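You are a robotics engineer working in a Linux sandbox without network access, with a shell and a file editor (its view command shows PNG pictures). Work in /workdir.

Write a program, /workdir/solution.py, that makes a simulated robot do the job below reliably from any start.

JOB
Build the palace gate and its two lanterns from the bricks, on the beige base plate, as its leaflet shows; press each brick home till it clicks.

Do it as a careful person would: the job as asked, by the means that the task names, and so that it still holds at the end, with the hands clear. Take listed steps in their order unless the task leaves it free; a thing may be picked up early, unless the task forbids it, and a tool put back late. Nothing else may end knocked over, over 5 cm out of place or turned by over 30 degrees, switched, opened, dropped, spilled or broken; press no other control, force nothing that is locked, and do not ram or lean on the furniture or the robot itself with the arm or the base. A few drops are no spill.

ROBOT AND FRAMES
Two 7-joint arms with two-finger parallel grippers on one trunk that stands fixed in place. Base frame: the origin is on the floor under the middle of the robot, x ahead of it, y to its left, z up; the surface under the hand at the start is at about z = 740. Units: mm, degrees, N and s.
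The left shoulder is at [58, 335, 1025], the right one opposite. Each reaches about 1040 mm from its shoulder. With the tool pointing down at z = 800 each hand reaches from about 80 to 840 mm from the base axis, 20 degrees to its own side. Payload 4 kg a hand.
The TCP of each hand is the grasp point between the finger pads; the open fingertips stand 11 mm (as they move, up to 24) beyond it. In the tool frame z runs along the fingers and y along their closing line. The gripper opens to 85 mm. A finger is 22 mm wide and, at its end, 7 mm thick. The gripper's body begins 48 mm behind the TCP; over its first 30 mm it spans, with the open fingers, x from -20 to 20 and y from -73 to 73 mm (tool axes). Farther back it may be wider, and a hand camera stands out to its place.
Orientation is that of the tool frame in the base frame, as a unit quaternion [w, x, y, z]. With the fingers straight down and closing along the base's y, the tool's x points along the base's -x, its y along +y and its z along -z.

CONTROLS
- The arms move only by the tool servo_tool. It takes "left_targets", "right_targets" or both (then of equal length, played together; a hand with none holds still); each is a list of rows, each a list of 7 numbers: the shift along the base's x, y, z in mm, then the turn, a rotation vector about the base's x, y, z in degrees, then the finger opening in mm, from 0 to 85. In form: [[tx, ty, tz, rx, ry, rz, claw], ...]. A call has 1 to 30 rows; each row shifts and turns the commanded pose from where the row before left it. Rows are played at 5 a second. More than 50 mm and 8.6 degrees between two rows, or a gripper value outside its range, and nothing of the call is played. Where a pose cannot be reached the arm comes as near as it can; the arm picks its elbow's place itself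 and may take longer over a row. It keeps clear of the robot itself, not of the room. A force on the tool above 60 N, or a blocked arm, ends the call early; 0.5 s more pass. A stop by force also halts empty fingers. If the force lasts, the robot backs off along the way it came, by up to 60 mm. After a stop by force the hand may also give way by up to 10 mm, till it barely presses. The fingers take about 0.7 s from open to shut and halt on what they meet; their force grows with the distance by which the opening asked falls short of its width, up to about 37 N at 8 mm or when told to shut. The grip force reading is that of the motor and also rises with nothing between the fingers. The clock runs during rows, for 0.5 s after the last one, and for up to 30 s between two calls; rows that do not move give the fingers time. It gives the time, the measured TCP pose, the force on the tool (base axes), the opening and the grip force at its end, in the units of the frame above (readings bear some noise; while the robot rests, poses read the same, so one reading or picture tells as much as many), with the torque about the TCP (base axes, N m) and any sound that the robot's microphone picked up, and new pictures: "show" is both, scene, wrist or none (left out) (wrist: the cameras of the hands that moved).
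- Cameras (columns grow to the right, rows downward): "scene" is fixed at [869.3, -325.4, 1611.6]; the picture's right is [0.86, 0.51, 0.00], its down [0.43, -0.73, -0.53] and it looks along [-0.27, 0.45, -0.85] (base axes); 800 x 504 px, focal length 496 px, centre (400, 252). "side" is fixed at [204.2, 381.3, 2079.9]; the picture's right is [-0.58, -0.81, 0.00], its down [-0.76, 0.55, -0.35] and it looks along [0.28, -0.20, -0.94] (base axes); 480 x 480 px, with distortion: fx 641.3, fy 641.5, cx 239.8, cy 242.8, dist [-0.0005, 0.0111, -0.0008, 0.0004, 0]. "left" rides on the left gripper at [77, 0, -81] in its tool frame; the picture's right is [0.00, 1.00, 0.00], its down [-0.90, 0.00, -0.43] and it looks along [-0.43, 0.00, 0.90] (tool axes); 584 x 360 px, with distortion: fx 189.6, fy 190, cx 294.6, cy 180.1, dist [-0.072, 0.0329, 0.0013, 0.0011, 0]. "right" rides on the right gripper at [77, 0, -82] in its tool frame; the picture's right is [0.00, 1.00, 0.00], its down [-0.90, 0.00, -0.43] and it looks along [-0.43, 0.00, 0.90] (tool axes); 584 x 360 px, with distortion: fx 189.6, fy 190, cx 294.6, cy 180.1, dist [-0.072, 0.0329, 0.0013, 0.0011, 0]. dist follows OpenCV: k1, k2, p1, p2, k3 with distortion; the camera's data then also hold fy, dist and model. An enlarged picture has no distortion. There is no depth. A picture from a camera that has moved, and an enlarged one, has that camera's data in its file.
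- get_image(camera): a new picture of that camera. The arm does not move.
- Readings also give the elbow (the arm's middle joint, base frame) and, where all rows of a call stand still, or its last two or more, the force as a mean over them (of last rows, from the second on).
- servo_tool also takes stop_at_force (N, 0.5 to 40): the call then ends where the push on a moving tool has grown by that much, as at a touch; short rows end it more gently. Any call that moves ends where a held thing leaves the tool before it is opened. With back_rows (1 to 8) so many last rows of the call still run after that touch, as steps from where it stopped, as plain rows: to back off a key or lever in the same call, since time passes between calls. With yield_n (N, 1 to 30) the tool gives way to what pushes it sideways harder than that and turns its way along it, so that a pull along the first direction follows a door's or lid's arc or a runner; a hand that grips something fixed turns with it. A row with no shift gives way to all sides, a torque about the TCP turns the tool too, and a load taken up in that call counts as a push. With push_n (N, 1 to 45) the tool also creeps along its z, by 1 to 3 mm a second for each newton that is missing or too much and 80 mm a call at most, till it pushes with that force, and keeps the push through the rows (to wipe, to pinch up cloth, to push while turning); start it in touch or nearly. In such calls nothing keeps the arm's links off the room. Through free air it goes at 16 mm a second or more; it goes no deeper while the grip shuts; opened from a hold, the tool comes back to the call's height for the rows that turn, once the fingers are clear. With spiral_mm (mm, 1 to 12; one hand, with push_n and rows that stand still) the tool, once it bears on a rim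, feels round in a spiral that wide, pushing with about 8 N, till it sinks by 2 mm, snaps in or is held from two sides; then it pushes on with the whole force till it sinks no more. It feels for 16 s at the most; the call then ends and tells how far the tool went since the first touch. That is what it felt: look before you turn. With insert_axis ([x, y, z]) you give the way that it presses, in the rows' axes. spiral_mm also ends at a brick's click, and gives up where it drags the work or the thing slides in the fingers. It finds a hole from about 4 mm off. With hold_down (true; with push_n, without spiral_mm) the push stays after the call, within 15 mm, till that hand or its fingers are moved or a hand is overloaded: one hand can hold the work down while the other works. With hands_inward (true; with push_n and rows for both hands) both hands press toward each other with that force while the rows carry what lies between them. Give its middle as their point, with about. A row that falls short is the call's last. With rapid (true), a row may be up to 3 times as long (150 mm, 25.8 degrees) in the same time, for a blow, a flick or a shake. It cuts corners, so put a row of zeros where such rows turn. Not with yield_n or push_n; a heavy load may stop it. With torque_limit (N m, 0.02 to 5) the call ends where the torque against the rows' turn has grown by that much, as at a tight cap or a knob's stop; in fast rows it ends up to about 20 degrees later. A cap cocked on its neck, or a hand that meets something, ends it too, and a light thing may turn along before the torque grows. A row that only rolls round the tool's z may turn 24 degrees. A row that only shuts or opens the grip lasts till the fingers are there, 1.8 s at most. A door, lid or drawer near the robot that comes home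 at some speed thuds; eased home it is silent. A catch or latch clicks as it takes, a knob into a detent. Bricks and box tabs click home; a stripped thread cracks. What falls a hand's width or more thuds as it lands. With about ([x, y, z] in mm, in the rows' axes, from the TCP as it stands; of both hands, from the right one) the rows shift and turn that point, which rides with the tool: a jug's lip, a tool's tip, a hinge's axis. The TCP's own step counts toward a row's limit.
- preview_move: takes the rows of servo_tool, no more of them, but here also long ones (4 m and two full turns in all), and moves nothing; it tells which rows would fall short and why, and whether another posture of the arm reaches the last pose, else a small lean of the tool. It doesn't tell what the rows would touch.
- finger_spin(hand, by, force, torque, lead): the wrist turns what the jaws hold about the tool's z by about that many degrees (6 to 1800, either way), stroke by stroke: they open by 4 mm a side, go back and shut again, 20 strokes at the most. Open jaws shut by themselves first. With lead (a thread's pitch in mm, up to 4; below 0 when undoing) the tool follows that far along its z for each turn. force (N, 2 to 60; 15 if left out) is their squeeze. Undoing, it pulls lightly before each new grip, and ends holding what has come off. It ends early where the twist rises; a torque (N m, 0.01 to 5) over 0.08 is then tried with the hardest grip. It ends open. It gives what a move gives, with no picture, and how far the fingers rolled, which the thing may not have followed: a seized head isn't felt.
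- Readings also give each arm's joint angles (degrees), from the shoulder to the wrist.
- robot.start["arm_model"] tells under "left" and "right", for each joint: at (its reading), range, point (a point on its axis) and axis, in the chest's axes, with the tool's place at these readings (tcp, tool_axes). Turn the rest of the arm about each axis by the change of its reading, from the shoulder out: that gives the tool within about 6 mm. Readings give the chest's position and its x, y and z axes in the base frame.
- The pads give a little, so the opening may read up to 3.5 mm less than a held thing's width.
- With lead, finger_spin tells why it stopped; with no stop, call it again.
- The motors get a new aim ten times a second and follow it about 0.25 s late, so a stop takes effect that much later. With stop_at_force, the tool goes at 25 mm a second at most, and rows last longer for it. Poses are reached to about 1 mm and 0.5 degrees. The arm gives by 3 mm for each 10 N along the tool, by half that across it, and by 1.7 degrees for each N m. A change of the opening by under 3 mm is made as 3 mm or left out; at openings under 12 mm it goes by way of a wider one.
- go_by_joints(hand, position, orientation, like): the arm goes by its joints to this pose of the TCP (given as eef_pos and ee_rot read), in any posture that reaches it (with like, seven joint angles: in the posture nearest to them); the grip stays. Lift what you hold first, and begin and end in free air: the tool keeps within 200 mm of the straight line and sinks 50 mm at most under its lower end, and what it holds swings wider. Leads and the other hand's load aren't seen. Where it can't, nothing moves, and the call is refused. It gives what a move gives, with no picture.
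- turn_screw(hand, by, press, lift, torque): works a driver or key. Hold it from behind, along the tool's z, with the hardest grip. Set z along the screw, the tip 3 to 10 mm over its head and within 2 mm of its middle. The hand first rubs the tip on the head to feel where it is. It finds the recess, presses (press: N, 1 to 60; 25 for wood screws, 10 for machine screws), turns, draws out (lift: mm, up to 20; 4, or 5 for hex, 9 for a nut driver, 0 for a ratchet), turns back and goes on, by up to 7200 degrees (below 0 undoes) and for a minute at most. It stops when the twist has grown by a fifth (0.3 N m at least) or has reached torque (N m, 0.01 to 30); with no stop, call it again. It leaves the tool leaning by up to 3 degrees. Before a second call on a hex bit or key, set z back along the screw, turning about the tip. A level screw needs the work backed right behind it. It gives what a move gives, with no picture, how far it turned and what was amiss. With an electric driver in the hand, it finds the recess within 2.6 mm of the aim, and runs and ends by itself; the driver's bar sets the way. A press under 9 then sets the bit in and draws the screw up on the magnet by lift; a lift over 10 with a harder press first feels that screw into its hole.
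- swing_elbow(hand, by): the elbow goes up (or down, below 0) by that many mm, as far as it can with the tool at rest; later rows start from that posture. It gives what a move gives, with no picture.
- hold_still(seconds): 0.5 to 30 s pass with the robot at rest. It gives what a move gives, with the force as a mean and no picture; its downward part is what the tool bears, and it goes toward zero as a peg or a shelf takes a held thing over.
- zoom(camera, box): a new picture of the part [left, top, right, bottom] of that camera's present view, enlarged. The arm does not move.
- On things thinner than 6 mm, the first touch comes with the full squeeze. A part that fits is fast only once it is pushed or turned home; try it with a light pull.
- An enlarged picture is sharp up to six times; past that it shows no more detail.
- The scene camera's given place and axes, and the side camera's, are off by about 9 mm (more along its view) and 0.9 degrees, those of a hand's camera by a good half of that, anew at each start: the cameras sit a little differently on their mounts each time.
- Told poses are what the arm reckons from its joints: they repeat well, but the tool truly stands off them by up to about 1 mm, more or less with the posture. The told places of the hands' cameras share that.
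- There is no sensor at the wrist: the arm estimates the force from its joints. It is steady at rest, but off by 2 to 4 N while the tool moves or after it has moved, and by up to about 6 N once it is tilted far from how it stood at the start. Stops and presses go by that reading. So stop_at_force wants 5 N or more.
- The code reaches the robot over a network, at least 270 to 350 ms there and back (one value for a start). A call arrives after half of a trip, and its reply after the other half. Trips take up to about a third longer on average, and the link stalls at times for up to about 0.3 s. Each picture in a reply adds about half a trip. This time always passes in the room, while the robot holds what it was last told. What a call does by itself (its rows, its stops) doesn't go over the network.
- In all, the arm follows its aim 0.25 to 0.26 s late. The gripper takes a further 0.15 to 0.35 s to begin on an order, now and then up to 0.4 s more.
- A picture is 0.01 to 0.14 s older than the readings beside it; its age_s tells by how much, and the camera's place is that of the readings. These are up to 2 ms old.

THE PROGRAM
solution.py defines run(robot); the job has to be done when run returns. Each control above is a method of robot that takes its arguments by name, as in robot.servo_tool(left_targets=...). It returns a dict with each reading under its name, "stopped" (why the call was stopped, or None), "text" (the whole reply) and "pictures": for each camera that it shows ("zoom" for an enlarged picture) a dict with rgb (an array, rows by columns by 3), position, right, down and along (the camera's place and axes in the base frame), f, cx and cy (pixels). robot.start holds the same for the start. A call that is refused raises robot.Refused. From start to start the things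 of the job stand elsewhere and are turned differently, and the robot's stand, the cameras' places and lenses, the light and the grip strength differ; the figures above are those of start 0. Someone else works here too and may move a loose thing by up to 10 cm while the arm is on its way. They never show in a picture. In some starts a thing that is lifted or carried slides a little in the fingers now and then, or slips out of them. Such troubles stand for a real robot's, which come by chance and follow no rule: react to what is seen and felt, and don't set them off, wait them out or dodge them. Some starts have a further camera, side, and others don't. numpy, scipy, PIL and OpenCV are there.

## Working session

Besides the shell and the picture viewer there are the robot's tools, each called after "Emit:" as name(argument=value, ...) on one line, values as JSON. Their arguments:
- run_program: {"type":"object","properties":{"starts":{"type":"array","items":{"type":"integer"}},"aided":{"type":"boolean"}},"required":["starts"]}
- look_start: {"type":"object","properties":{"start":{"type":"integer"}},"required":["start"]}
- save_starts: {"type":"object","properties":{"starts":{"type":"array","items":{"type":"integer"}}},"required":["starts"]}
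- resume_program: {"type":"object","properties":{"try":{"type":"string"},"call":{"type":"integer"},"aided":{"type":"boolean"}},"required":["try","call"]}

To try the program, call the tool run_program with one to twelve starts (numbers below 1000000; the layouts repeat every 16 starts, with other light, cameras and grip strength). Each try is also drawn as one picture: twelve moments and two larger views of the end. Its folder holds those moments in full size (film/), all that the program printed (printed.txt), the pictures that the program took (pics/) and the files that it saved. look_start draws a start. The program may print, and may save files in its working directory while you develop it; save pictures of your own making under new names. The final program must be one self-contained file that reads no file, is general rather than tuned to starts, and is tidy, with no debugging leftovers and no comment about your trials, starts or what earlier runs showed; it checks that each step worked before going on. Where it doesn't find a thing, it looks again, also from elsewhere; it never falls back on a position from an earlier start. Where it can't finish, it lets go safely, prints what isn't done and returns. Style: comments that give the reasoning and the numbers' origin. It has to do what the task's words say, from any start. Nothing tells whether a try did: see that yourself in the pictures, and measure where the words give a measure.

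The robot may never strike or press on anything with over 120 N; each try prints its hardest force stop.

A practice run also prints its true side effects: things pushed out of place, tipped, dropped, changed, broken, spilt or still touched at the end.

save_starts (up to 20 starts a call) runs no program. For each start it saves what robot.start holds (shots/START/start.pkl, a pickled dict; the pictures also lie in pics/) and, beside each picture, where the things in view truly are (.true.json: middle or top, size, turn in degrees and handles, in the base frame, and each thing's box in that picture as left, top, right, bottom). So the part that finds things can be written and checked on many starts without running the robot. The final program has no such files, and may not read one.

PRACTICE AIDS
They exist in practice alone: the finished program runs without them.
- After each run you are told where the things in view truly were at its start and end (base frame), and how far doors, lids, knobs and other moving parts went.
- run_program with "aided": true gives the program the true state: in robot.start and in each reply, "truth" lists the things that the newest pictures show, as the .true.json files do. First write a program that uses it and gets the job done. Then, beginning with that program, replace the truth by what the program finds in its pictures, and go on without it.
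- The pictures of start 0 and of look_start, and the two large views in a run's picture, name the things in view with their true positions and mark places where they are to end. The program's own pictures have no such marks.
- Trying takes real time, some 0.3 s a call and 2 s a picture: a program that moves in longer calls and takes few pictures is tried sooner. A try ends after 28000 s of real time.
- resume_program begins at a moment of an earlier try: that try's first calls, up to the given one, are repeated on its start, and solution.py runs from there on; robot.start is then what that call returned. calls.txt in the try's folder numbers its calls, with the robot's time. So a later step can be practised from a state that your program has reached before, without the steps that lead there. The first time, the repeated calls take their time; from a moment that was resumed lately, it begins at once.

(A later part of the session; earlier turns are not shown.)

```bash
cd /workdir && ls && wc -l src/*
```

```text
bundle.py
cm.py
cm2.py
creep.py
data
dbg.py
dsheet.py
e1.py
e2.py
e3.py
e4.py
ed.py
exp_drop.py
exp_hyst.py
exp_press.py
exp_probe.py
explib.py
fake.py
hb.py
home.py
home2.py
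home3.py
leaf.py
lib.py
mk.py
o1.txt
o2.txt
offs.py
pics
pm.py
quiet.py
runs
sheet.py
shots
show.py
solution.py
src
src_015
st.py
start0
t.py
t1.py
t10.py
t11.py
t2.py
t3.py
t4.py
t5.py
t6.py
t7.py
t8.py
t9.py
tf.py
th.py
th1.txt
th2.txt
tr.py
tu.py
v
  245 src/a_parts.py
  263 src/b_edges.py
  329 src/c_find.py
  232 src/d_arm.py
   85 src/e_plan.py
  140 src/f_hand.py
  523 src/g_job.py
 1817 total
```

```bash
cd /workdir && cat src/a_parts.py src/b_edges.py
```

```text
import copy

import cv2
import numpy as np
from scipy.optimize import least_squares
from scipy.spatial.transform import Rotation

cv2.setNumThreads(1)

X, Y, Z = np.eye(3)
TABLE = 740.0       # the table's height, from the task's description


# ------------------------------------------------------------------ frames
# A pose is a 4 x 4 matrix; lengths are in mm and angles in degrees.

def turn(axis, degrees=1.0):
    """Rotation matrix about an axis (or of a rotation vector in degrees)."""
    return cv2.Rodrigues(np.radians(np.asarray(axis, float) * degrees))[0]


def rotvec(rot):
    return Rotation.from_matrix(rot).as_rotvec(degrees=True)


def pose(point=(0, 0, 0), rot=np.eye(3)):
    m = np.eye(4)
    m[:3, :3], m[:3, 3] = rot, point
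    return m


def inv(m):
    return pose(-m[:3, :3].T @ m[:3, 3], m[:3, :3].T)


def carry(m, points):
    return np.asarray(points, float) @ m[:3, :3].T + m[:3, 3]


def shifted(m, by):
    return pose(m[:3, 3] + by, m[:3, :3])


def flat(x, y, z, yaw):
    return pose((x, y, z), turn(Z, yaw))


def yaw_of(m):
    return np.degrees(np.arctan2(m[1, 0], m[0, 0]))


def norm(v):
    return np.linalg.norm(v, axis=-1)


def unit(v):
    return v / np.maximum(norm(v), 1e-9)[..., None]


def angle_between(a, b):
    return np.degrees(np.arccos(np.clip(unit(a) @ unit(b), -1, 1)))


def righting(up):
    """The least turn that takes a direction to the vertical."""
    axis = np.cross(up, Z)
    return turn(unit(axis) if norm(axis) > 1e-6 else Y, angle_between(up, Z))


def wrap(angle, period=360.0):
    return (angle + period / 2) % period - period / 2


# ------------------------------------------------------------------ the parts
# The bricks are of the large, toddler's kind: twice the small brick's measures.
PITCH, COURSE, THIN = 16.0, 19.2, 6.4
STUD_HEIGHT, STUD_RADIUS, STUD_BORE = 4.13, 4.63, 2.85     # of the rims, measured in enlarged pictures
WALL_THICKNESS, TUBE_RADIUS, TUBE_BORE = 3.2, 6.6, 4.5    # of the undersides, likewise
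LIP = 6.4       # height of a sloped brick's low end
PLAY = 0.13     # a brick's face stands this far inside its grid line
BEVEL = 0.11    # and a rounded edge shows this far inside both its faces


class Solid:
    """A convex body: an outline in the plane across `axis`, drawn out along it."""

    def __init__(self, outline, axis, low, high):
        outline = np.asarray(outline, float)
        self.count = len(outline)
        self.corners = np.vstack([np.insert(outline, axis, h, axis=1) for h in (low, high)])
        along = np.eye(3)[axis]
        ring = self.corners[:self.count]
        normals = unit(np.cross(np.roll(ring, -1, 0) - ring, along))
        normals *= np.sign(np.sum(normals * (ring - ring.mean(0)), 1))[:, None]
        self.normals = np.vstack([normals, -along, along])
        self.offsets = (self.corners @ self.normals.T).max(0)

    def distance(self, points):
        """Lower bound of the points' distance from the body; below 0 inside it."""
        return (points @ self.normals.T - self.offsets).max(-1)

    def hides(self, points, eye, shrink=0.3):
        """Which of the points the body hides from the eye."""
        room = self.offsets - shrink - points @ self.normals.T
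        rate = (eye - points) @ self.normals.T
        at = room / np.where(np.abs(rate) < 1e-9, 1e-9, rate)
        enter = np.where(rate < 0, at, 0).max(1)
        leave = np.where(rate >= 0, at, 1).min(1)
        return enter < leave


def box(x0, x1, y0, y1, z0, z1):
    return Solid([(x0, y0), (x1, y0), (x1, y1), (x0, y1)], 2, z0, z1)


def circle(count):
    a = (np.arange(count) + 0.5) * 2 * np.pi / count
    return np.stack([np.cos(a), np.sin(a), 0 * a], 1)


def grid(length, width):
    return (np.mgrid[:length, :width, :1].reshape(3, -1).T - (length / 2 - 0.5, width / 2 - 0.5, 0)) * PITCH


class Shape:
    """A part's body and points along the edges that a camera can see on it.

    The origin is the middle of its underside, x runs along it and z along the
    studs; a sloped brick has its studs at -x.
    """

    def __init__(self, length, width, height, form="box", black=False):
        self.form, self.height = form, height
        self.half = a, b = length * PITCH / 2 - PLAY, width * PITCH / 2 - PLAY
        if form == "slope":
            side = [(-a, 0), (a, 0), (a, LIP), (PITCH - a, height), (-a, height)]
            self.body = Solid(side, 1, -b, b)
        elif form == "round":
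            self.body = Solid(circle(32)[:, :2] * a / np.cos(np.pi / 32), 2, 0, height)
        else:
            self.body = box(-a, a, -b, b, 0, height)
        self.symmetry = 360 if form == "slope" else 90 if length == width else 180
        self.studs = grid(length, width)[:2 if form == "slope" else None] + Z * height
        self.tubes = grid(length - 1, width - 1)[:0 if form == "round" else None]
        self.hull = np.vstack([self.body.corners] + [
            s + circle(4) * STUD_RADIUS + Z * STUD_HEIGHT for s in self.studs])
        self.middle = Z * height / 2
        rows = self._body_edges() + self._stud_edges() + self._underside_edges()
        self.points, self.tangents, self.face_a, self.face_b, roles = map(np.array, zip(*rows))
        self.on_stud, self.outline_only, self.under = roles == "stud", roles == "outline", roles == "under"
        self.light_rim = self.on_stud & (not black)     # glare can turn black's light and shade round
        self.bounds = box(-a, a, -b, b, 0, height + STUD_HEIGHT)
        # Which of its own directions points up in each way that it can lie, upright first.
        if form == "slope":
            from_stud_to_lip = (a + PITCH - STUD_RADIUS, 0, LIP - height - STUD_HEIGHT)
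            self.rests = [Z, X, Y, -Y, unit(np.cross(Y, from_stud_to_lip))]
        else:
            self.rests = [Z, *(turn(Z, angle) @ X for angle in range(0, 360, 15 if form == "round" else 90)), -Z]

    def lying(self, rot, point, level=TABLE):
        """Its pose on a level, turned so and with its middle over a point."""
        return pose((*(point[:2] - (rot @ self.middle)[:2]), level - (self.hull @ rot[2]).min()), rot)

    def _body_edges(self):
        body, n, rows = self.body, self.body.count, []
        lines = []
        for i in range(n):
            j = (i + 1) % n
            lines += [(i, j, i, n, "body"), (i + n, j + n, i, n + 1, "body"),
                      (j, j + n, i, j, "outline" if self.form == "round" else "body")]
        for i, j, fa, fb, role in lines:
            if role == "body" and angle_between(body.normals[fa], body.normals[fb]) < 30:
                continue    # so blunt a crease leaves no line in a picture
            p, q = body.corners[[i, j]] - BEVEL * (role == "body") * (body.normals[fa] + body.normals[fb])
            count = max(1, round(norm(q - p) / 2.5))
            rows += [(p + (q - p) * (k + 0.5) / count, unit(q - p), body.normals[fa], body.normals[fb], role)
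                     for k in range(count)]
        return rows

    def _stud_edges(self):
        # A stud's rim is lighter than its hole and its side; the tangents' sense records which way.
        rows = []
        for stud in self.studs + Z * STUD_HEIGHT:
            rows += [(stud + r * STUD_RADIUS, np.cross(Z, r), Z, r, "stud") for r in circle(10)]
            rows += [(stud + r * STUD_BORE, np.cross(r, Z), Z, 0 * Z, "stud") for r in circle(10)]
        return rows

    def _underside_edges(self):
        a, b = np.array(self.half) - WALL_THICKNESS
        rings = [(tube, radius, 12) for tube in self.tubes for radius in (TUBE_RADIUS, TUBE_BORE)]
        lines = []
        if self.form == "round":
            rings.append((0 * Z, a, 32))
        else:
            for side in (-1, 1):
                lines += [(np.array((x, side * b, 0)), X) for x in np.linspace(1 - a, a - 1, int(a * 0.8))]
                lines += [(np.array((side * a, y, 0)), Y) for y in np.linspace(1 - b, b - 1, int(b * 0.8))]
        lines += [(centre + r * radius, np.cross(Z, r)) for centre, radius, count in rings for r in circle(count)]
        return [(point, tangent, -Z, -Z, "under") for point, tangent in lines]

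    def seen_from(self, eye):
        """Which edge points face an eye (in the part's frame) and lie behind none of its studs."""
        ray = eye - self.points
        a, b = np.sum(self.face_a * ray, 1) > 0, np.sum(self.face_b * ray, 1) > 0
        seen = np.where(self.outline_only, a != b, a | b)
        # Seen edge on, a face's pattern shrinks to a line, which any edge would seem to bear out.
        grazing = np.abs(ray[:, 2]) < 0.25 * norm(ray)
        seen &= ~(grazing & (self.under | self.on_stud & ~b))
        if eye[2] > self.height + STUD_HEIGHT:
            low = np.flatnonzero(seen & ~self.on_stud)
            rise = (self.height + STUD_HEIGHT - self.points[low, 2]) / ray[low, 2]
            over = self.points[low, :2] + ray[low, :2] * rise[:, None]
            seen[low] = norm(over[:, None] - self.studs[:, :2]).min(1) > STUD_RADIUS + 0.3
        else:
            seen[self.on_stud] &= ~self.body.hides(self.points[self.on_stud], eye)
        return seen


SQUARE, ROUND = Shape(2, 2, COURSE), Shape(2, 2, COURSE, "round")
PLATE = Shape(10, 8, THIN)
KINDS = {
    "grey 2x3": Shape(3, 2, COURSE), "teal 2x4": Shape(4, 2, COURSE), "teal 2x6": Shape(6, 2, COURSE),
    "red 2x2": SQUARE, "orange 2x2": SQUARE, "yellow 2x2": SQUARE,
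    "yellow round": ROUND, "white round": ROUND,
    "black slope": Shape(3, 2, COURSE, "slope", black=True), "black cap": Shape(2, 2, THIN, black=True),
}
HUES = {"red": 1, "orange": 22, "yellow": 39, "teal": 176}     # degrees, as the cameras show the bricks


# ------------------------------------------------------------------ the model on the leaflet
# (kind, u, v, course, yaw) in the leaflet's order, on the plate's frame: u along its ten
# studs, v along its eight, from its middle. The gate stands in the second and third row
# from the back, the lanterns in the front corners.
MODEL = [(kind, pose((u, v, THIN + course * COURSE), turn(Z, yaw))) for kind, u, v, course, yaw in [
    ("grey 2x3", -40, 32, 0, 0), ("grey 2x3", 40, 32, 0, 0),                                        # step 2
    ("red 2x2", -32, 32, 1, 0), ("red 2x2", 32, 32, 1, 0),                                          # step 3
    ("teal 2x6", 0, 32, 2, 0),                                                                      # step 4
    ("yellow 2x2", 0, 32, 3, 0), ("black slope", -40, 32, 3, 180), ("black slope", 40, 32, 3, 0),   # step 5
    ("red 2x2", -16, 32, 4, 0), ("red 2x2", 16, 32, 4, 0),                                          # step 6
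    ("teal 2x4", 0, 32, 5, 0),                                                                      # step 7
    ("black slope", -24, 32, 6, 180), ("black slope", 24, 32, 6, 0), ("yellow round", 0, 32, 7, 0),  # step 8
    ("white round", -64, -48, 0, 0), ("white round", 64, -48, 0, 0),                                # step 9
    ("orange 2x2", -64, -48, 1, 0), ("orange 2x2", 64, -48, 1, 0),                                  # step 10
    ("black cap", -64, -48, 2, 0), ("black cap", 64, -48, 2, 0),
]]


# ------------------------------------------------------------------ fitting shapes to pictures

class View:
    """An undistorted picture and its camera's pose (x right, y down, z along the view)."""

    def __init__(self, rgb, f, centre, camera, hand=None, tool=None):
        self.rgb, self.f, self.centre, self.camera = rgb, f, np.asarray(centre, float), camera
        self.hand, self.tool = hand, tool
        self.size = np.array(rgb.shape[1::-1])
        # The square root lifts the faint edges of the black bricks to the level of the others.
        self.tone = cv2.GaussianBlur(np.sqrt(rgb.astype(np.float32) + 4), (0, 0), 0.7)
        self.hiders = []    # (solid, pose) of what may stand in front of the parts
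        self._slopes = None

    @property
    def eye(self):
        return self.camera[:3, 3]

    def project(self, points):
        local = (points - self.eye) @ self.camera[:3, :3]
        return local[..., :2] / np.maximum(local[..., 2:], 1.0) * self.f + self.centre

    def on_level(self, pixels, z):
        """Where the pixels' rays meet the level z."""
        pixels = (np.asarray(pixels, float) - self.centre) / self.f
        rays = pixels @ self.camera[:3, :2].T + self.camera[:3, 2]
        return self.eye + rays * ((z - self.eye[2]) / np.minimum(rays[..., 2], -0.05))[..., None]

    def scale(self, point):
        """Pixels per mm at a point."""
        return self.f / max((point - self.eye) @ self.camera[:3, 2], 1.0)

    def shows(self, points, margin=2):
        pixels = self.project(points)
        shown = np.all((pixels >= margin) & (pixels <= self.size - 1 - margin), 1)
        for solid, place in self.hiders:
            back = inv(place)
            shown[shown] = ~solid.hides(carry(back, points[shown]), carry(back, self.eye))
        return shown

    def sample(self, image, pixels):
        pixels = pixels.astype(np.float32)
        return cv2.remap(image, pixels[..., 0], pixels[..., 1], cv2.INTER_LINEAR,
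                         borderMode=cv2.BORDER_REPLICATE)

    def slopes(self):
        """The tone's gradient (along columns, along rows) and the strength that counts as an edge."""
        if self._slopes is None:
            gx, gy = (cv2.Sobel(self.tone, cv2.CV_32F, *d, scale=1 / 8) for d in ((1, 0), (0, 1)))
            # Most of a picture is bare table, so a low quantile of the gradient is its grain.
            grain = np.quantile(np.sqrt(np.mean(gx[::3, ::3] ** 2 + gy[::3, ::3] ** 2, 2)), 0.3)
            self._slopes = gx, gy, max(0.06, 4.5 * grain)
        return self._slopes


def edge_points(view, parts, place, hide=True):
    """The visible edge points of (shape, pose) parts that move together, and their normals in the picture."""
    points, tangents, rims = [], [], []
    for shape, local in parts:
        m = place @ local
        eye = carry(inv(m), view.eye)
        seen = shape.seen_from(eye)
        points.append(carry(m, shape.points[seen]))
        tangents.append(shape.tangents[seen] @ m[:3, :3].T)
        rims.append(shape.light_rim[seen] & (unit(eye - shape.middle)[2] > 0.3))
    points, tangents, rims = map(np.concatenate, (points, tangents, rims))
    share = 1.0
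    if hide:
        keep = view.shows(points)
        share = keep.mean()
        for shape, local in parts if len(parts) > 1 else ():
            back = inv(place @ local)
            keep[keep] = ~shape.body.hides(carry(back, points[keep]), carry(back, view.eye))
        points, tangents, rims = points[keep], tangents[keep], rims[keep]
    run = unit(view.project(points + tangents * 0.1) - view.project(points))
    return points, run[:, ::-1] * (1, -1), rims, share


def nearest_edges(view, pixels, normals, rims, reach):
    """For each pixel: how far along its normal the likeliest edge lies, and how clear it is (0 to 1)."""
    steps = np.arange(-np.ceil(2 * reach) - 2, np.ceil(2 * reach) + 2.1) / 2
    line = pixels[:, None] + normals[:, None] * steps[:, None]
    gx, gy, level = view.slopes()
    gx, gy = view.sample(gx, line), view.sample(gy, line)
    nx, ny = normals[:, 0, None, None], normals[:, 1, None, None]
    across = gx * nx + gy * ny
    across[rims] = np.maximum(across[rims], 0)
    across = np.sqrt(np.mean(across ** 2, 2))
    along = np.sqrt(np.mean((gx * ny - gy * nx) ** 2, 2))
    before, here, after = across[:, :-4], across[:, 2:-2], across[:, 4:]
    peak = (here >= across[:, 1:-3]) & (here > across[:, 3:-1])
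    clear = np.maximum(here - along[:, 2:-2], 0) ** 2
    clear = peak * clear / (clear + level ** 2)
    row = np.arange(len(pixels))
    best = np.argmax(clear * np.exp(-(steps[2:-2] / reach) ** 2), 1)
    a, b, c = before[row, best], here[row, best], after[row, best]
    fine = np.clip(0.5 * (c - a) / np.maximum(2 * b - a - c, 1e-6), -0.5, 0.5)
    return steps[2:-2][best] + fine, clear[row, best]


class Fit:
    """A fitted pose with the evidence for it."""

    def __init__(self, view, parts, place):
        self.view, self.pose = view, place
        self.points, self.normals, self.rims, self.share = edge_points(view, parts, place)
        self.match = self.evidence = 0.0
        if len(self.points) < 12:
            return
        pixels = view.project(self.points)
        near = max(0.9, 0.35 * view.scale(place[:3, 3]))
        offsets, clear = nearest_edges(view, pixels, self.normals, self.rims, 2 * near)
        self.weights = clear * np.exp(-(offsets / near) ** 2)
        self.pixels = pixels + self.normals * offsets[:, None]
        self.match = self.weights.mean()
        # Points that find no edge count against a shape, so that neither a part of
        # a larger brick nor a larger brick round a small one comes out best.
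        self.evidence = np.sum(self.weights - 0.35)


# Ways in which a pose may move in a fit: (shift, turn) in the base frame.
ON_TABLE = np.eye(6)[[0, 1, 5]]
FREE = np.eye(6)


def refine(view, parts, place, ways=ON_TABLE, reach=2.0, slack=30.0):
    """Draws a pose onto the picture's edges from up to `reach` mm off.

    `slack` is how far each way is expected to go (mm, degrees); it holds the pose
    where the picture says little.
    """
    pixel_reach = reach * view.scale(place[:3, 3])
    hold = np.diag(1 / np.broadcast_to(slack, len(ways)) ** 2)
    gone = np.zeros(len(ways))
    for step in range(8):
        near = max(pixel_reach * 0.7 ** step, 1.2)
        if step in (0, 3):
            points, normals, rims, _ = edge_points(view, parts, place)
            local = carry(inv(place), points)
        if len(local) < 12:
            break
        points = carry(place, local)
        pixels = view.project(points)
        offsets, clear = nearest_edges(view, pixels, normals, rims, near)
        moves = ways[:, None, :3] + np.cross(np.radians(ways[:, None, 3:]), points - place[:3, 3])
        rates = np.sum((view.project(points + 0.01 * moves) - pixels) * normals, 2).T / 0.01
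        change = np.zeros(len(ways))
        for _ in range(3):
            weights = clear / (1 + ((offsets - rates @ change) / (0.4 * near)) ** 2) ** 2
            change = np.linalg.solve((rates.T * weights) @ rates + hold,
                                     (rates.T * weights) @ offsets - hold @ gone)
        gone += change
        twist = change @ ways
        place = pose(place[:3, 3] + twist[:3], turn(twist[3:]) @ place[:3, :3])
    return Fit(view, parts, place)


def alone(shape):
    return [(shape, np.eye(4))]


def scan(view, parts, guesses, radius, keep=3, hide=False):
    """Slides each guessed pose up to `radius` mm across the picture; gives the likeliest level poses."""
    gx, gy, level = view.slopes()
    scale = view.scale(guesses[0][:3, 3])
    shrink = min(1.0, 1.1 / scale)      # a pixel per mm is enough here
    reach = int(np.ceil(radius * scale * shrink))
    models = []
    for guess in guesses:
        points, normals, _, _ = edge_points(view, parts, guess, hide)
        stride = 1 + len(points) // 400
        models.append((view.project(points[::stride]), normals[::stride]))
    every = np.vstack([m[0] for m in models])
    if not len(every):
        return []
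    corner = np.maximum(every.min(0), -view.size) - (reach + 2) / shrink
    extent = np.minimum(every.max(0), 2 * view.size) - corner + (reach + 3) / shrink
    x0, y0 = np.floor(corner).astype(int)
    width, height = np.ceil(extent).astype(int)
    cut = np.float32([[1, 0, -x0], [0, 1, -y0]])
    gx, gy = (cv2.warpAffine(g, cut, (width, height), flags=cv2.INTER_NEAREST) for g in (gx, gy))
    xx, xy, yy = (gx * gx).mean(2), (gx * gy).mean(2), (gy * gy).mean(2)
    maps = []
    for a in np.arange(8) * np.pi / 8:
        lead = np.maximum((xx - yy) * np.float32(np.cos(2 * a)) + xy * np.float32(2 * np.sin(2 * a)), 0)
        lead = lead ** 3 / ((xx + yy) ** 2 + 1e-9)
        lead = cv2.GaussianBlur(lead / (lead + np.float32(2 * level ** 2)), (0, 0), 0.6 / shrink)
        maps.append(cv2.resize(lead, None, fx=shrink, fy=shrink, interpolation=cv2.INTER_AREA))
    windows = np.lib.stride_tricks.sliding_window_view(np.array(maps), (2 * reach + 1,) * 2, (1, 2))
    found = []
    for guess, (pixels, normals) in zip(guesses, models):
        if len(pixels) < 12:
            continue
        at = np.round((pixels - (x0, y0) + 0.5) * shrink - 0.5).astype(int) - reach
        at = np.clip(at, 0, np.array(windows.shape[2:0:-1]) - 1)
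        bins = np.round(np.arctan2(normals[:, 1], normals[:, 0]) * 8 / np.pi).astype(int) % 8
        score = np.zeros(windows.shape[3:], np.float32)
        for k in range(0, len(bins), 50):
            score += windows[bins[k:k + 50], at[k:k + 50, 1], at[k:k + 50, 0]].sum(0)
        score /= len(bins)
        middle = view.on_level(pixels.mean(0), carry(guess, parts[0][0].middle * 2)[2])
        for _ in range(keep):
            row, column = np.unravel_index(score.argmax(), score.shape)
            slide = (np.array([column, row]) - reach) / shrink
            found.append((score[row, column],
                          shifted(guess, view.on_level(pixels.mean(0) + slide, middle[2]) - middle)))
            score[max(row - 3, 0):row + 4, max(column - 3, 0):column + 4] = 0
    found.sort(key=lambda item: -item[0])
    best = []
    for _, place in found:
        if all(norm(place[:3, 3] - b[:3, 3]) > 3 or norm(rotvec(place[:3, :3] @ b[:3, :3].T)) > 12 for b in best):
            best.append(place)
            if len(best) == keep:
                break
    return best


def spun(place, angles, pivot=(0, 0, 0)):
    """The pose turned about the vertical through one of its points, by each angle."""
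    centre = carry(place, pivot)
    return [pose(centre) @ flat(0, 0, 0, a) @ pose(-centre) @ place for a in angles]


def strongest(fits):
    return max(fits, key=lambda fit: fit.evidence, default=None)


def locate(view, parts, guesses, radius, keep=3, ways=ON_TABLE):
    """The best fit near the guesses, or None."""
    best = strongest(refine(view, parts, p, ways) for p in scan(view, parts, guesses, radius, keep))
    if best and 0.28 < best.match < 0.65:
        # Between two guesses a fit can catch on the wrong edges: try finer steps round it.
        again = scan(view, parts, spun(best.pose, range(-6, 7, 2), parts[0][0].middle), 4, 2)
        best = strongest([best] + [refine(view, parts, p, ways, 1.2) for p in again])
    return best


def stitch(pictures):
    """One picture, focal length and centre from enlargements taken from one place."""
    f = max(p["f"] for p in pictures)
    if len(pictures) == 1:
        return pictures[0]["rgb"], f, (pictures[0]["cx"], pictures[0]["cy"])
    spans = np.array([(np.array([(0, 0), np.array(p["rgb"].shape[1::-1]) - 1]) - (p["cx"], p["cy"])) * f / p["f"]
                      for p in pictures])
    centre = -np.floor(spans[:, 0].min(0))
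    size = tuple(np.ceil(spans[:, 1].max(0) + centre).astype(int))
    total, weight = np.zeros((*size[::-1], 3), np.float32), np.zeros(size[::-1], np.float32)
    for p, span in sorted(zip(pictures, spans), key=lambda item: norm(item[1].mean(0))):
        k = f / p["f"]
        move = np.float32([[k, 0, span[0, 0] + centre[0]], [0, k, span[0, 1] + centre[1]]])
        rows, columns = (np.minimum(np.arange(n), np.arange(n)[::-1]) for n in p["rgb"].shape[:2])
        feather = cv2.warpAffine(np.float32(np.outer(rows, columns)), move, size)
        tile = cv2.warpAffine(np.float32(p["rgb"]), move, size, flags=cv2.INTER_CUBIC,
                              borderMode=cv2.BORDER_REPLICATE)
        # Each enlargement has its own exposure: match it where it overlaps the others.
        both = (feather > 100) & (weight > 100)
        if both.any():
            tile *= np.median((total[both][::7] / weight[both][::7, None] + 1) / (tile[both][::7] + 1), 0)
        total += tile * feather[..., None]
        weight += feather
    return np.clip(total / np.maximum(weight, 1e-3)[..., None], 0, None), f, centre
```

```bash
cd /workdir && cat src/c_find.py
```

```text
# ------------------------------------------------------------------ finding things on the table

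def peaks(view, image, least, weight=None):
    """Points at brick height where an image's mean over a brick's width is highest, the highest first."""
    shrink = 0.4 / view.scale(view.on_level(view.size / 2, TABLE))

    def smooth(values):
        return cv2.GaussianBlur(cv2.resize(values, None, fx=shrink, fy=shrink, interpolation=cv2.INTER_AREA),
                                (0, 0), 4.0)

    mean = smooth(image)
    if weight is not None:
        weight = smooth(weight)
        mean /= weight + 0.1 * weight.max() + 1e-9
    rows, columns = np.nonzero((mean >= cv2.dilate(mean, np.ones((9, 9)))) & (mean > least))
    order = np.argsort(-mean[rows, columns])
    spots = view.on_level((np.stack([columns, rows], 1)[order] + 0.5) / shrink, TABLE + COURSE * 0.7)
    return spots[view.shows(spots)]


def busy_spots(view, known=(), least=0.1):
    """Points round which the picture is rich in sharp edges, other than those of known (shape, pose) parts."""
    gx, gy, level = view.slopes()
    sharp = np.float32(np.mean(gx * gx + gy * gy, 2) > max(0.18, 1.4 * level) ** 2)
    for shape, place in known:
        outline = cv2.convexHull(np.int32(view.project(carry(place, shape.hull))))
        cv2.fillConvexPoly(sharp, outline, 0)
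        cv2.polylines(sharp, [outline], True, 0, 9)
    return peaks(view, sharp, least)


def covered_spots(fit):
    """Points round which a fitted thing's edges are missing from the picture: something lies on it."""
    view = fit.view
    missing, expected = np.zeros((2, *view.size[::-1]), np.float32)
    if fit.match:
        cells = tuple(np.int32(view.project(fit.points)).T[::-1])
        np.add.at(missing, cells, 1 - fit.weights)
        np.add.at(expected, cells, 1)
    return peaks(view, missing, 0.45, expected)


def colours_at(view, points):
    """The picture's colours (0 to 255) at those of the points that it shows."""
    points = points[view.shows(points)]
    if not len(points):
        return np.zeros((0, 3))
    return view.sample(view.rgb, view.project(points)[None])[0].astype(float)


def colour_name(view, points, ring):
    """The colour of a patch, or "plain" for black, grey and white; and its lightness against a ring round it."""
    inside, outside = colours_at(view, points), colours_at(view, ring)
    if min(len(inside), len(outside)) < 4:
        return None, 1.0
    light = np.median(inside.max(1)) / (np.median(outside.max(1)) + 1)
    # Gloss only pales a colour, so the more saturated half tells the hue.
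    depth = np.ptp(inside, axis=1) / (inside.max(1) + 12)
    deep = depth >= np.median(depth)
    if np.median(depth[deep]) < 0.25:
        return "plain", light
    hue = cv2.cvtColor(np.float32(inside[deep].mean(0))[None, None], cv2.COLOR_RGB2HSV)[0, 0, 0]
    name, middle = min(HUES.items(), key=lambda item: abs(wrap(hue - item[1])))
    return (name if abs(wrap(hue - middle)) < 25 else None), light


def disc(radius, step=2.0):
    points = np.mgrid[-radius:radius + 0.1:step, -radius:radius + 0.1:step, 0:1].reshape(3, -1).T
    return points[norm(points) <= radius]


def looks_like(view, kind, place):
    """Whether the picture has that kind's colour where such a brick would be."""
    shape, colour = KINDS[kind], kind.split()[0]
    low, high = shape.body.corners.min(0) + 2, shape.body.corners.max(0) - 2
    points = np.mgrid[low[0]:high[0]:9j, low[1]:high[1]:7j, low[2]:high[2]:4j].reshape(3, -1).T
    ring = carry(place, shape.middle) + circle(40) * (norm(np.array(shape.half)) + 16)
    name, light = colour_name(view, carry(place, points[shape.body.distance(points) < -1.5]), ring)
    if colour in HUES:
        return name == colour
    # Glare and shade shift the lightness a lot; the shapes tell these three apart anyway.
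    low, high = {"black": (0, 1.0), "grey": (0.45, 1.35), "white": (0.85, 9)}[colour]
    return name == "plain" and low < light < high


def best_row(view, parts, fit, ways=ON_TABLE):
    """Studs fit about as well when shifted by a row; the outlines decide."""
    for _ in range(4):
        steps = [pose((i * PITCH, j * PITCH, 0)) for i in (-1, 0, 1) for j in (-1, 0, 1) if i or j]
        other = max((Fit(view, parts, fit.pose @ step) for step in steps), key=lambda f: f.evidence)
        if other.evidence < 0.7 * fit.evidence:
            break
        other = refine(view, parts, other.pose, ways, 1.0)
        if other.match < fit.match + 0.01:
            break
        fit = other
    return fit


class Brick:
    """A loose brick."""

    def __init__(self, kind, place, quality=1.0):
        self.kind, self.shape, self.pose, self.quality = kind, KINDS[kind], place, quality

    @property
    def middle(self):
        return carry(self.pose, self.shape.middle)

    @property
    def up(self):
        """Its own direction that points upward."""
        return self.pose[2, :3]

    @property
    def standing(self):
        """Whether it is upright on the table."""
        return self.up[2] > 0.9999 and abs(self.pose[2, 3] - TABLE) < 0.1

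    def distance(self, points):
        return self.shape.body.distance(carry(inv(self.pose), points))


def identify(view, spot):
    """The upright brick at a spot, if any."""
    colour, _ = colour_name(view, spot + disc(12), spot + circle(24) * 45)
    best, evidence = None, -np.inf
    for kind, shape in KINDS.items():
        own = kind.split()[0]
        if colour != (own if own in HUES else "plain"):
            continue
        # Steps of yaw that move a corner by 4 mm. A spot lies over the studs rather than the middle.
        angles = np.arange(0, shape.symmetry, np.degrees(4 / norm(np.array(shape.half))))
        pivot = shape.studs.mean(0) * (0.5, 0, 0)
        guesses = spun(flat(spot[0] - pivot[0], spot[1], TABLE, 0), angles, pivot)
        fit = locate(view, alone(shape), guesses, 0.7 * shape.half[0] + 7, keep=2)
        if fit and len(shape.studs) > 4:
            fit = best_row(view, alone(shape), fit)
        if fit and fit.evidence > evidence and fit.match > 0.45 and looks_like(view, kind, fit.pose):
            best, evidence = Brick(kind, fit.pose, fit.match * fit.share), fit.evidence
    return best


def find_bricks(view, wanted):
    """The upright bricks in a picture; `wanted` tells which spots are worth a search."""
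    found = []
    for spot in busy_spots(view):
        if wanted(spot) and all(b.distance([*spot[:2], TABLE + 3]) > 4 for b in found):
            found += filter(None, [identify(view, spot)])
    return [b for b in found if b.quality > 0.4]


def tilts(shape):
    """Directions of a shape that may point up when it leans on something, about 12 degrees apart."""
    return [turn(Z, azimuth) @ turn(Y, polar) @ Z for polar in range(12, 180, 12) for azimuth in np.linspace(
        0, shape.symmetry, int(np.ceil(shape.symmetry / 12 * np.sin(np.radians(polar)))), endpoint=False)]


def supports(view, spot, known):
    """Where the ray through a spot passes just over the table or a known part: (point, level) pairs."""
    found = []
    for shape, place in [(None, None), *known]:
        level = TABLE if shape is None else carry(place, shape.hull)[:, 2].max()
        point = view.on_level(view.project(spot), level + COURSE * 0.7)
        near = shape is None or shape.bounds.distance(carry(inv(place), (*point[:2], level - 2))) < 12
        if near and all(abs(level - other) > 15 for _, other in found):
            found.append((point, level))
    return found


def fit_fallen(view, spot, kind, known, leaning):
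    """The fit of a brick at a spot that lies on any face, on the table or on known parts, or else leans."""
    shape, fits = KINDS[kind], []
    parts, yaws = alone(shape), np.arange(0, 360, np.degrees(4 / norm(np.array(shape.half))))
    ups = tilts(shape) if leaning else [
        up for up in shape.rests if np.degrees(np.arctan2(up[1], up[0]) + 0.01) % 360 < shape.symmetry]
    turns = [turn(Z, yaw) @ rot for rot in map(righting, ups) for yaw in yaws]
    for point, level in supports(view, spot, known):
        guesses = [shape.lying(rot, point, level) for rot in turns]
        for guess in scan(view, parts, guesses, 0.7 * shape.half[0] + 9, 12 if leaning else 8):
            fit = refine(view, parts, guess, ON_TABLE, 2.5)
            fits.append(refine(view, parts, refine(view, parts, fit.pose, FREE).pose, FREE, 1.0))

    def possible(fit):
        middle = carry(fit.pose, shape.middle)
        return (fit.match > 0.48 and fit.share > 0.5 and carry(fit.pose, shape.hull)[:, 2].min() > TABLE - 10
                and all(other.body.distance(carry(inv(place), middle)) > 1 for other, place in known)
                and looks_like(view, kind, fit.pose))

    return strongest(filter(possible, fits))


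def find_fallen(view, spots, kind, known):
    """A brick of a kind, however it lies, at one of the spots (the likeliest first), or None."""
    colour = kind.split()[0]
    # The beige of the plate round a black, grey or white brick may pass for yellow.
    names = (colour,) if colour in HUES else ("plain", "yellow", None)
    spots = [spot for spot in spots if colour_name(view, spot + disc(12), spot + circle(24) * 45)[0] in names]
    best = None
    for leaning, count in ((False, 12), (True, 3)):     # the search through all tilts takes seconds a spot
        for spot in spots[:count]:
            best = strongest(filter(None, [best, fit_fallen(view, spot, kind, known, leaning)]))
        if best and best.match > 0.6:
            break
        if best:
            spots.insert(0, carry(best.pose, KINDS[kind].middle))
    return best


def distinct(bricks):
    """Of bricks that overlap, the best seen."""
    kept = []
    for brick in sorted(bricks, key=lambda b: -b.quality):
        if all(min(k.distance(brick.middle), brick.distance(k.middle)) > 8 for k in kept):
            kept.append(brick)
    return kept


# A map of the table in the base frame, as far as the arms reach.
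CELL = 3.0
MAP = np.mgrid[200:1100:CELL, -750:750:CELL].transpose(1, 2, 0)


def from_above(view, z):
    """The picture laid on the map at a level, and where it shows anything."""
    points = np.dstack([MAP, np.full(MAP.shape[:2], z)])
    shown = view.shows(points.reshape(-1, 3), 4).reshape(MAP.shape[:2])
    smooth = cv2.GaussianBlur(np.float32(view.rgb), (0, 0), 1.2)
    return view.sample(smooth, view.project(points)), shown


def beige_patches(views):
    """(x, y, yaw) of the beige patches that are large enough to be the plate, the largest first."""
    mask = np.zeros(MAP.shape[:2], np.uint8)
    for view in views:
        rgb, shown = from_above(view, TABLE + THIN + 2)
        hue, depth, _ = cv2.split(cv2.cvtColor(rgb, cv2.COLOR_RGB2HSV))
        mask |= shown & (hue > 30) & (hue < 62) & (depth > 0.16) & (depth < 0.6)
    mask = cv2.morphologyEx(mask, cv2.MORPH_CLOSE, np.ones((3, 3)))
    mask = cv2.morphologyEx(mask, cv2.MORPH_OPEN, cv2.getStructuringElement(cv2.MORPH_ELLIPSE, (7, 7)))
    patches = []
    outlines = cv2.findContours(mask, cv2.RETR_EXTERNAL, cv2.CHAIN_APPROX_SIMPLE)[0]
    for outline in sorted(outlines, key=cv2.contourArea, reverse=True):
        if cv2.contourArea(outline) * CELL ** 2 > 0.2 * 4 * np.prod(PLATE.half):
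            centre, sides, angle = cv2.minAreaRect(np.float32(MAP[outline[:, 0, 1], outline[:, 0, 0]]))
            patches.append((*centre, angle + 90 * (sides[0] < sides[1])))
    return patches


def find_bare_plate(view):
    """The plate's free pose in a picture from a camera that may sit 15 mm off its told place."""
    best = None
    for x, y, yaw in beige_patches([view])[:2]:
        for depth in (0, -7, 7, -14, 14):
            guess = flat(x, y, TABLE, yaw)
            guess = shifted(guess, depth * unit(guess[:3, 3] - view.eye))
            fit = locate(view, alone(PLATE), spun(guess, (-4, -2, 0, 2, 4)), 12, 1, FREE[[0, 1, 2, 5]])
            if fit and (best is None or fit.evidence > best.evidence):
                best = fit
            if best and best.match > 0.75:
                break
    if best is None or best.match < 0.4:
        return None
    best = best_row(view, alone(PLATE), refine(view, alone(PLATE), best.pose, FREE, 1.0), FREE)
    best = refine(view, alone(PLATE), best.pose, FREE, 0.7)
    return best if best.match > 0.6 else None


def mount_error(fits):
    """How a hand's camera sits off its told pose, and the plate's pose, from views of the plate from all round."""
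    def misfit(p):
        error, plate = pose(p[:3], turn(p[3:6])), flat(p[6], p[7], TABLE, p[8])
        rows = [p[:3] / 6, p[3:6] / 0.6]    # the mounts' stated scatter
        for fit in fits:
            seen = fit.view.camera @ error @ inv(fit.view.camera) @ fit.pose
            tilt = np.degrees(seen[:2, 2])
            rows += [(seen[:3, 3] - plate[:3, 3]) / 0.4, tilt / 0.15, [wrap(yaw_of(seen) - p[8], 180) / 0.1]]
        return np.concatenate(rows)

    first = fits[0].pose
    p = least_squares(misfit, [0, 0, 0, 0, 0, 0, *first[:2, 3], yaw_of(first)]).x
    return pose(p[:3], turn(p[3:6])), flat(p[6], p[7], TABLE, p[8])


def step_map(views, axis, before, beyond):
    """How much lighter (log) the map is some cells beyond each cell than some before it, along x or y."""
    total, count = np.zeros((2, *MAP.shape[:2]), np.float32)
    for view in views:
        rgb, shown = from_above(view, TABLE)
        light = np.log(rgb.mean(2) + 10)
        both = np.roll(shown, -beyond, axis) & np.roll(shown, before, axis)
        total += both * np.clip(np.roll(light, -beyond, axis) - np.roll(light, before, axis), -0.25, 0.25)
        count += both
    return total / np.maximum(count, 1)


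def best_line(image, length, angles, allowed):
    """The stretch (mean value, middle, yaw) along which a map is highest."""
    best, half = (-np.inf, None, None), int(length / CELL / 2)
    for angle in angles:
        kernel = np.zeros((2 * half + 1,) * 2, np.float32)
        cells = np.round(half + np.arange(-half, half + 1)[:, None] * turn(Z, angle)[:2, 0]).astype(int)
        np.add.at(kernel, tuple(cells.T), 1 / len(cells))
        score = np.where(allowed, cv2.filter2D(image, -1, kernel, borderType=cv2.BORDER_CONSTANT), -np.inf)
        at = np.unravel_index(score.argmax(), score.shape)
        best = max(best, (score[at], MAP[at], angle), key=lambda item: item[0])
    return best


# The leaflet is an A3 tent card whose pages lean by 20 degrees; x points from its front foot to its back.
LEAFLET_WIDTH = 420.0
LEAFLET = Solid([(0, 0), (204, 0), (102, 280)], 1, -LEAFLET_WIDTH / 2, LEAFLET_WIDTH / 2)


def find_leaflet(views, plate):
    """The leaflet's pose: its foot is the long line with white paper beyond and darker table before it."""
    steps = np.minimum(step_map(views, 0, 2, 1), step_map(views, 0, 8, 1))
    score, middle, yaw = best_line(steps, LEAFLET_WIDTH, np.arange(50, 130.1, 1.0), MAP[..., 0] > plate[0])
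    return flat(*middle, TABLE, yaw - 90) if score > 0.1 else None


def find_wall(views, side, beyond):
    """The pose (y into the wall) of a wall along the table's left (+1) or right (-1) end, if there is one."""
    steps = np.abs(step_map(views, 1, 2, 2))
    allowed = (np.abs(MAP[..., 0] - 600) < CELL) & (MAP[..., 1] * side > beyond)
    score, middle, yaw = best_line(steps, 300, np.arange(-8, 8.1, 1.0), allowed)
    return flat(*middle, TABLE, yaw + 90 - 90 * side) if score > 0.1 else None
```

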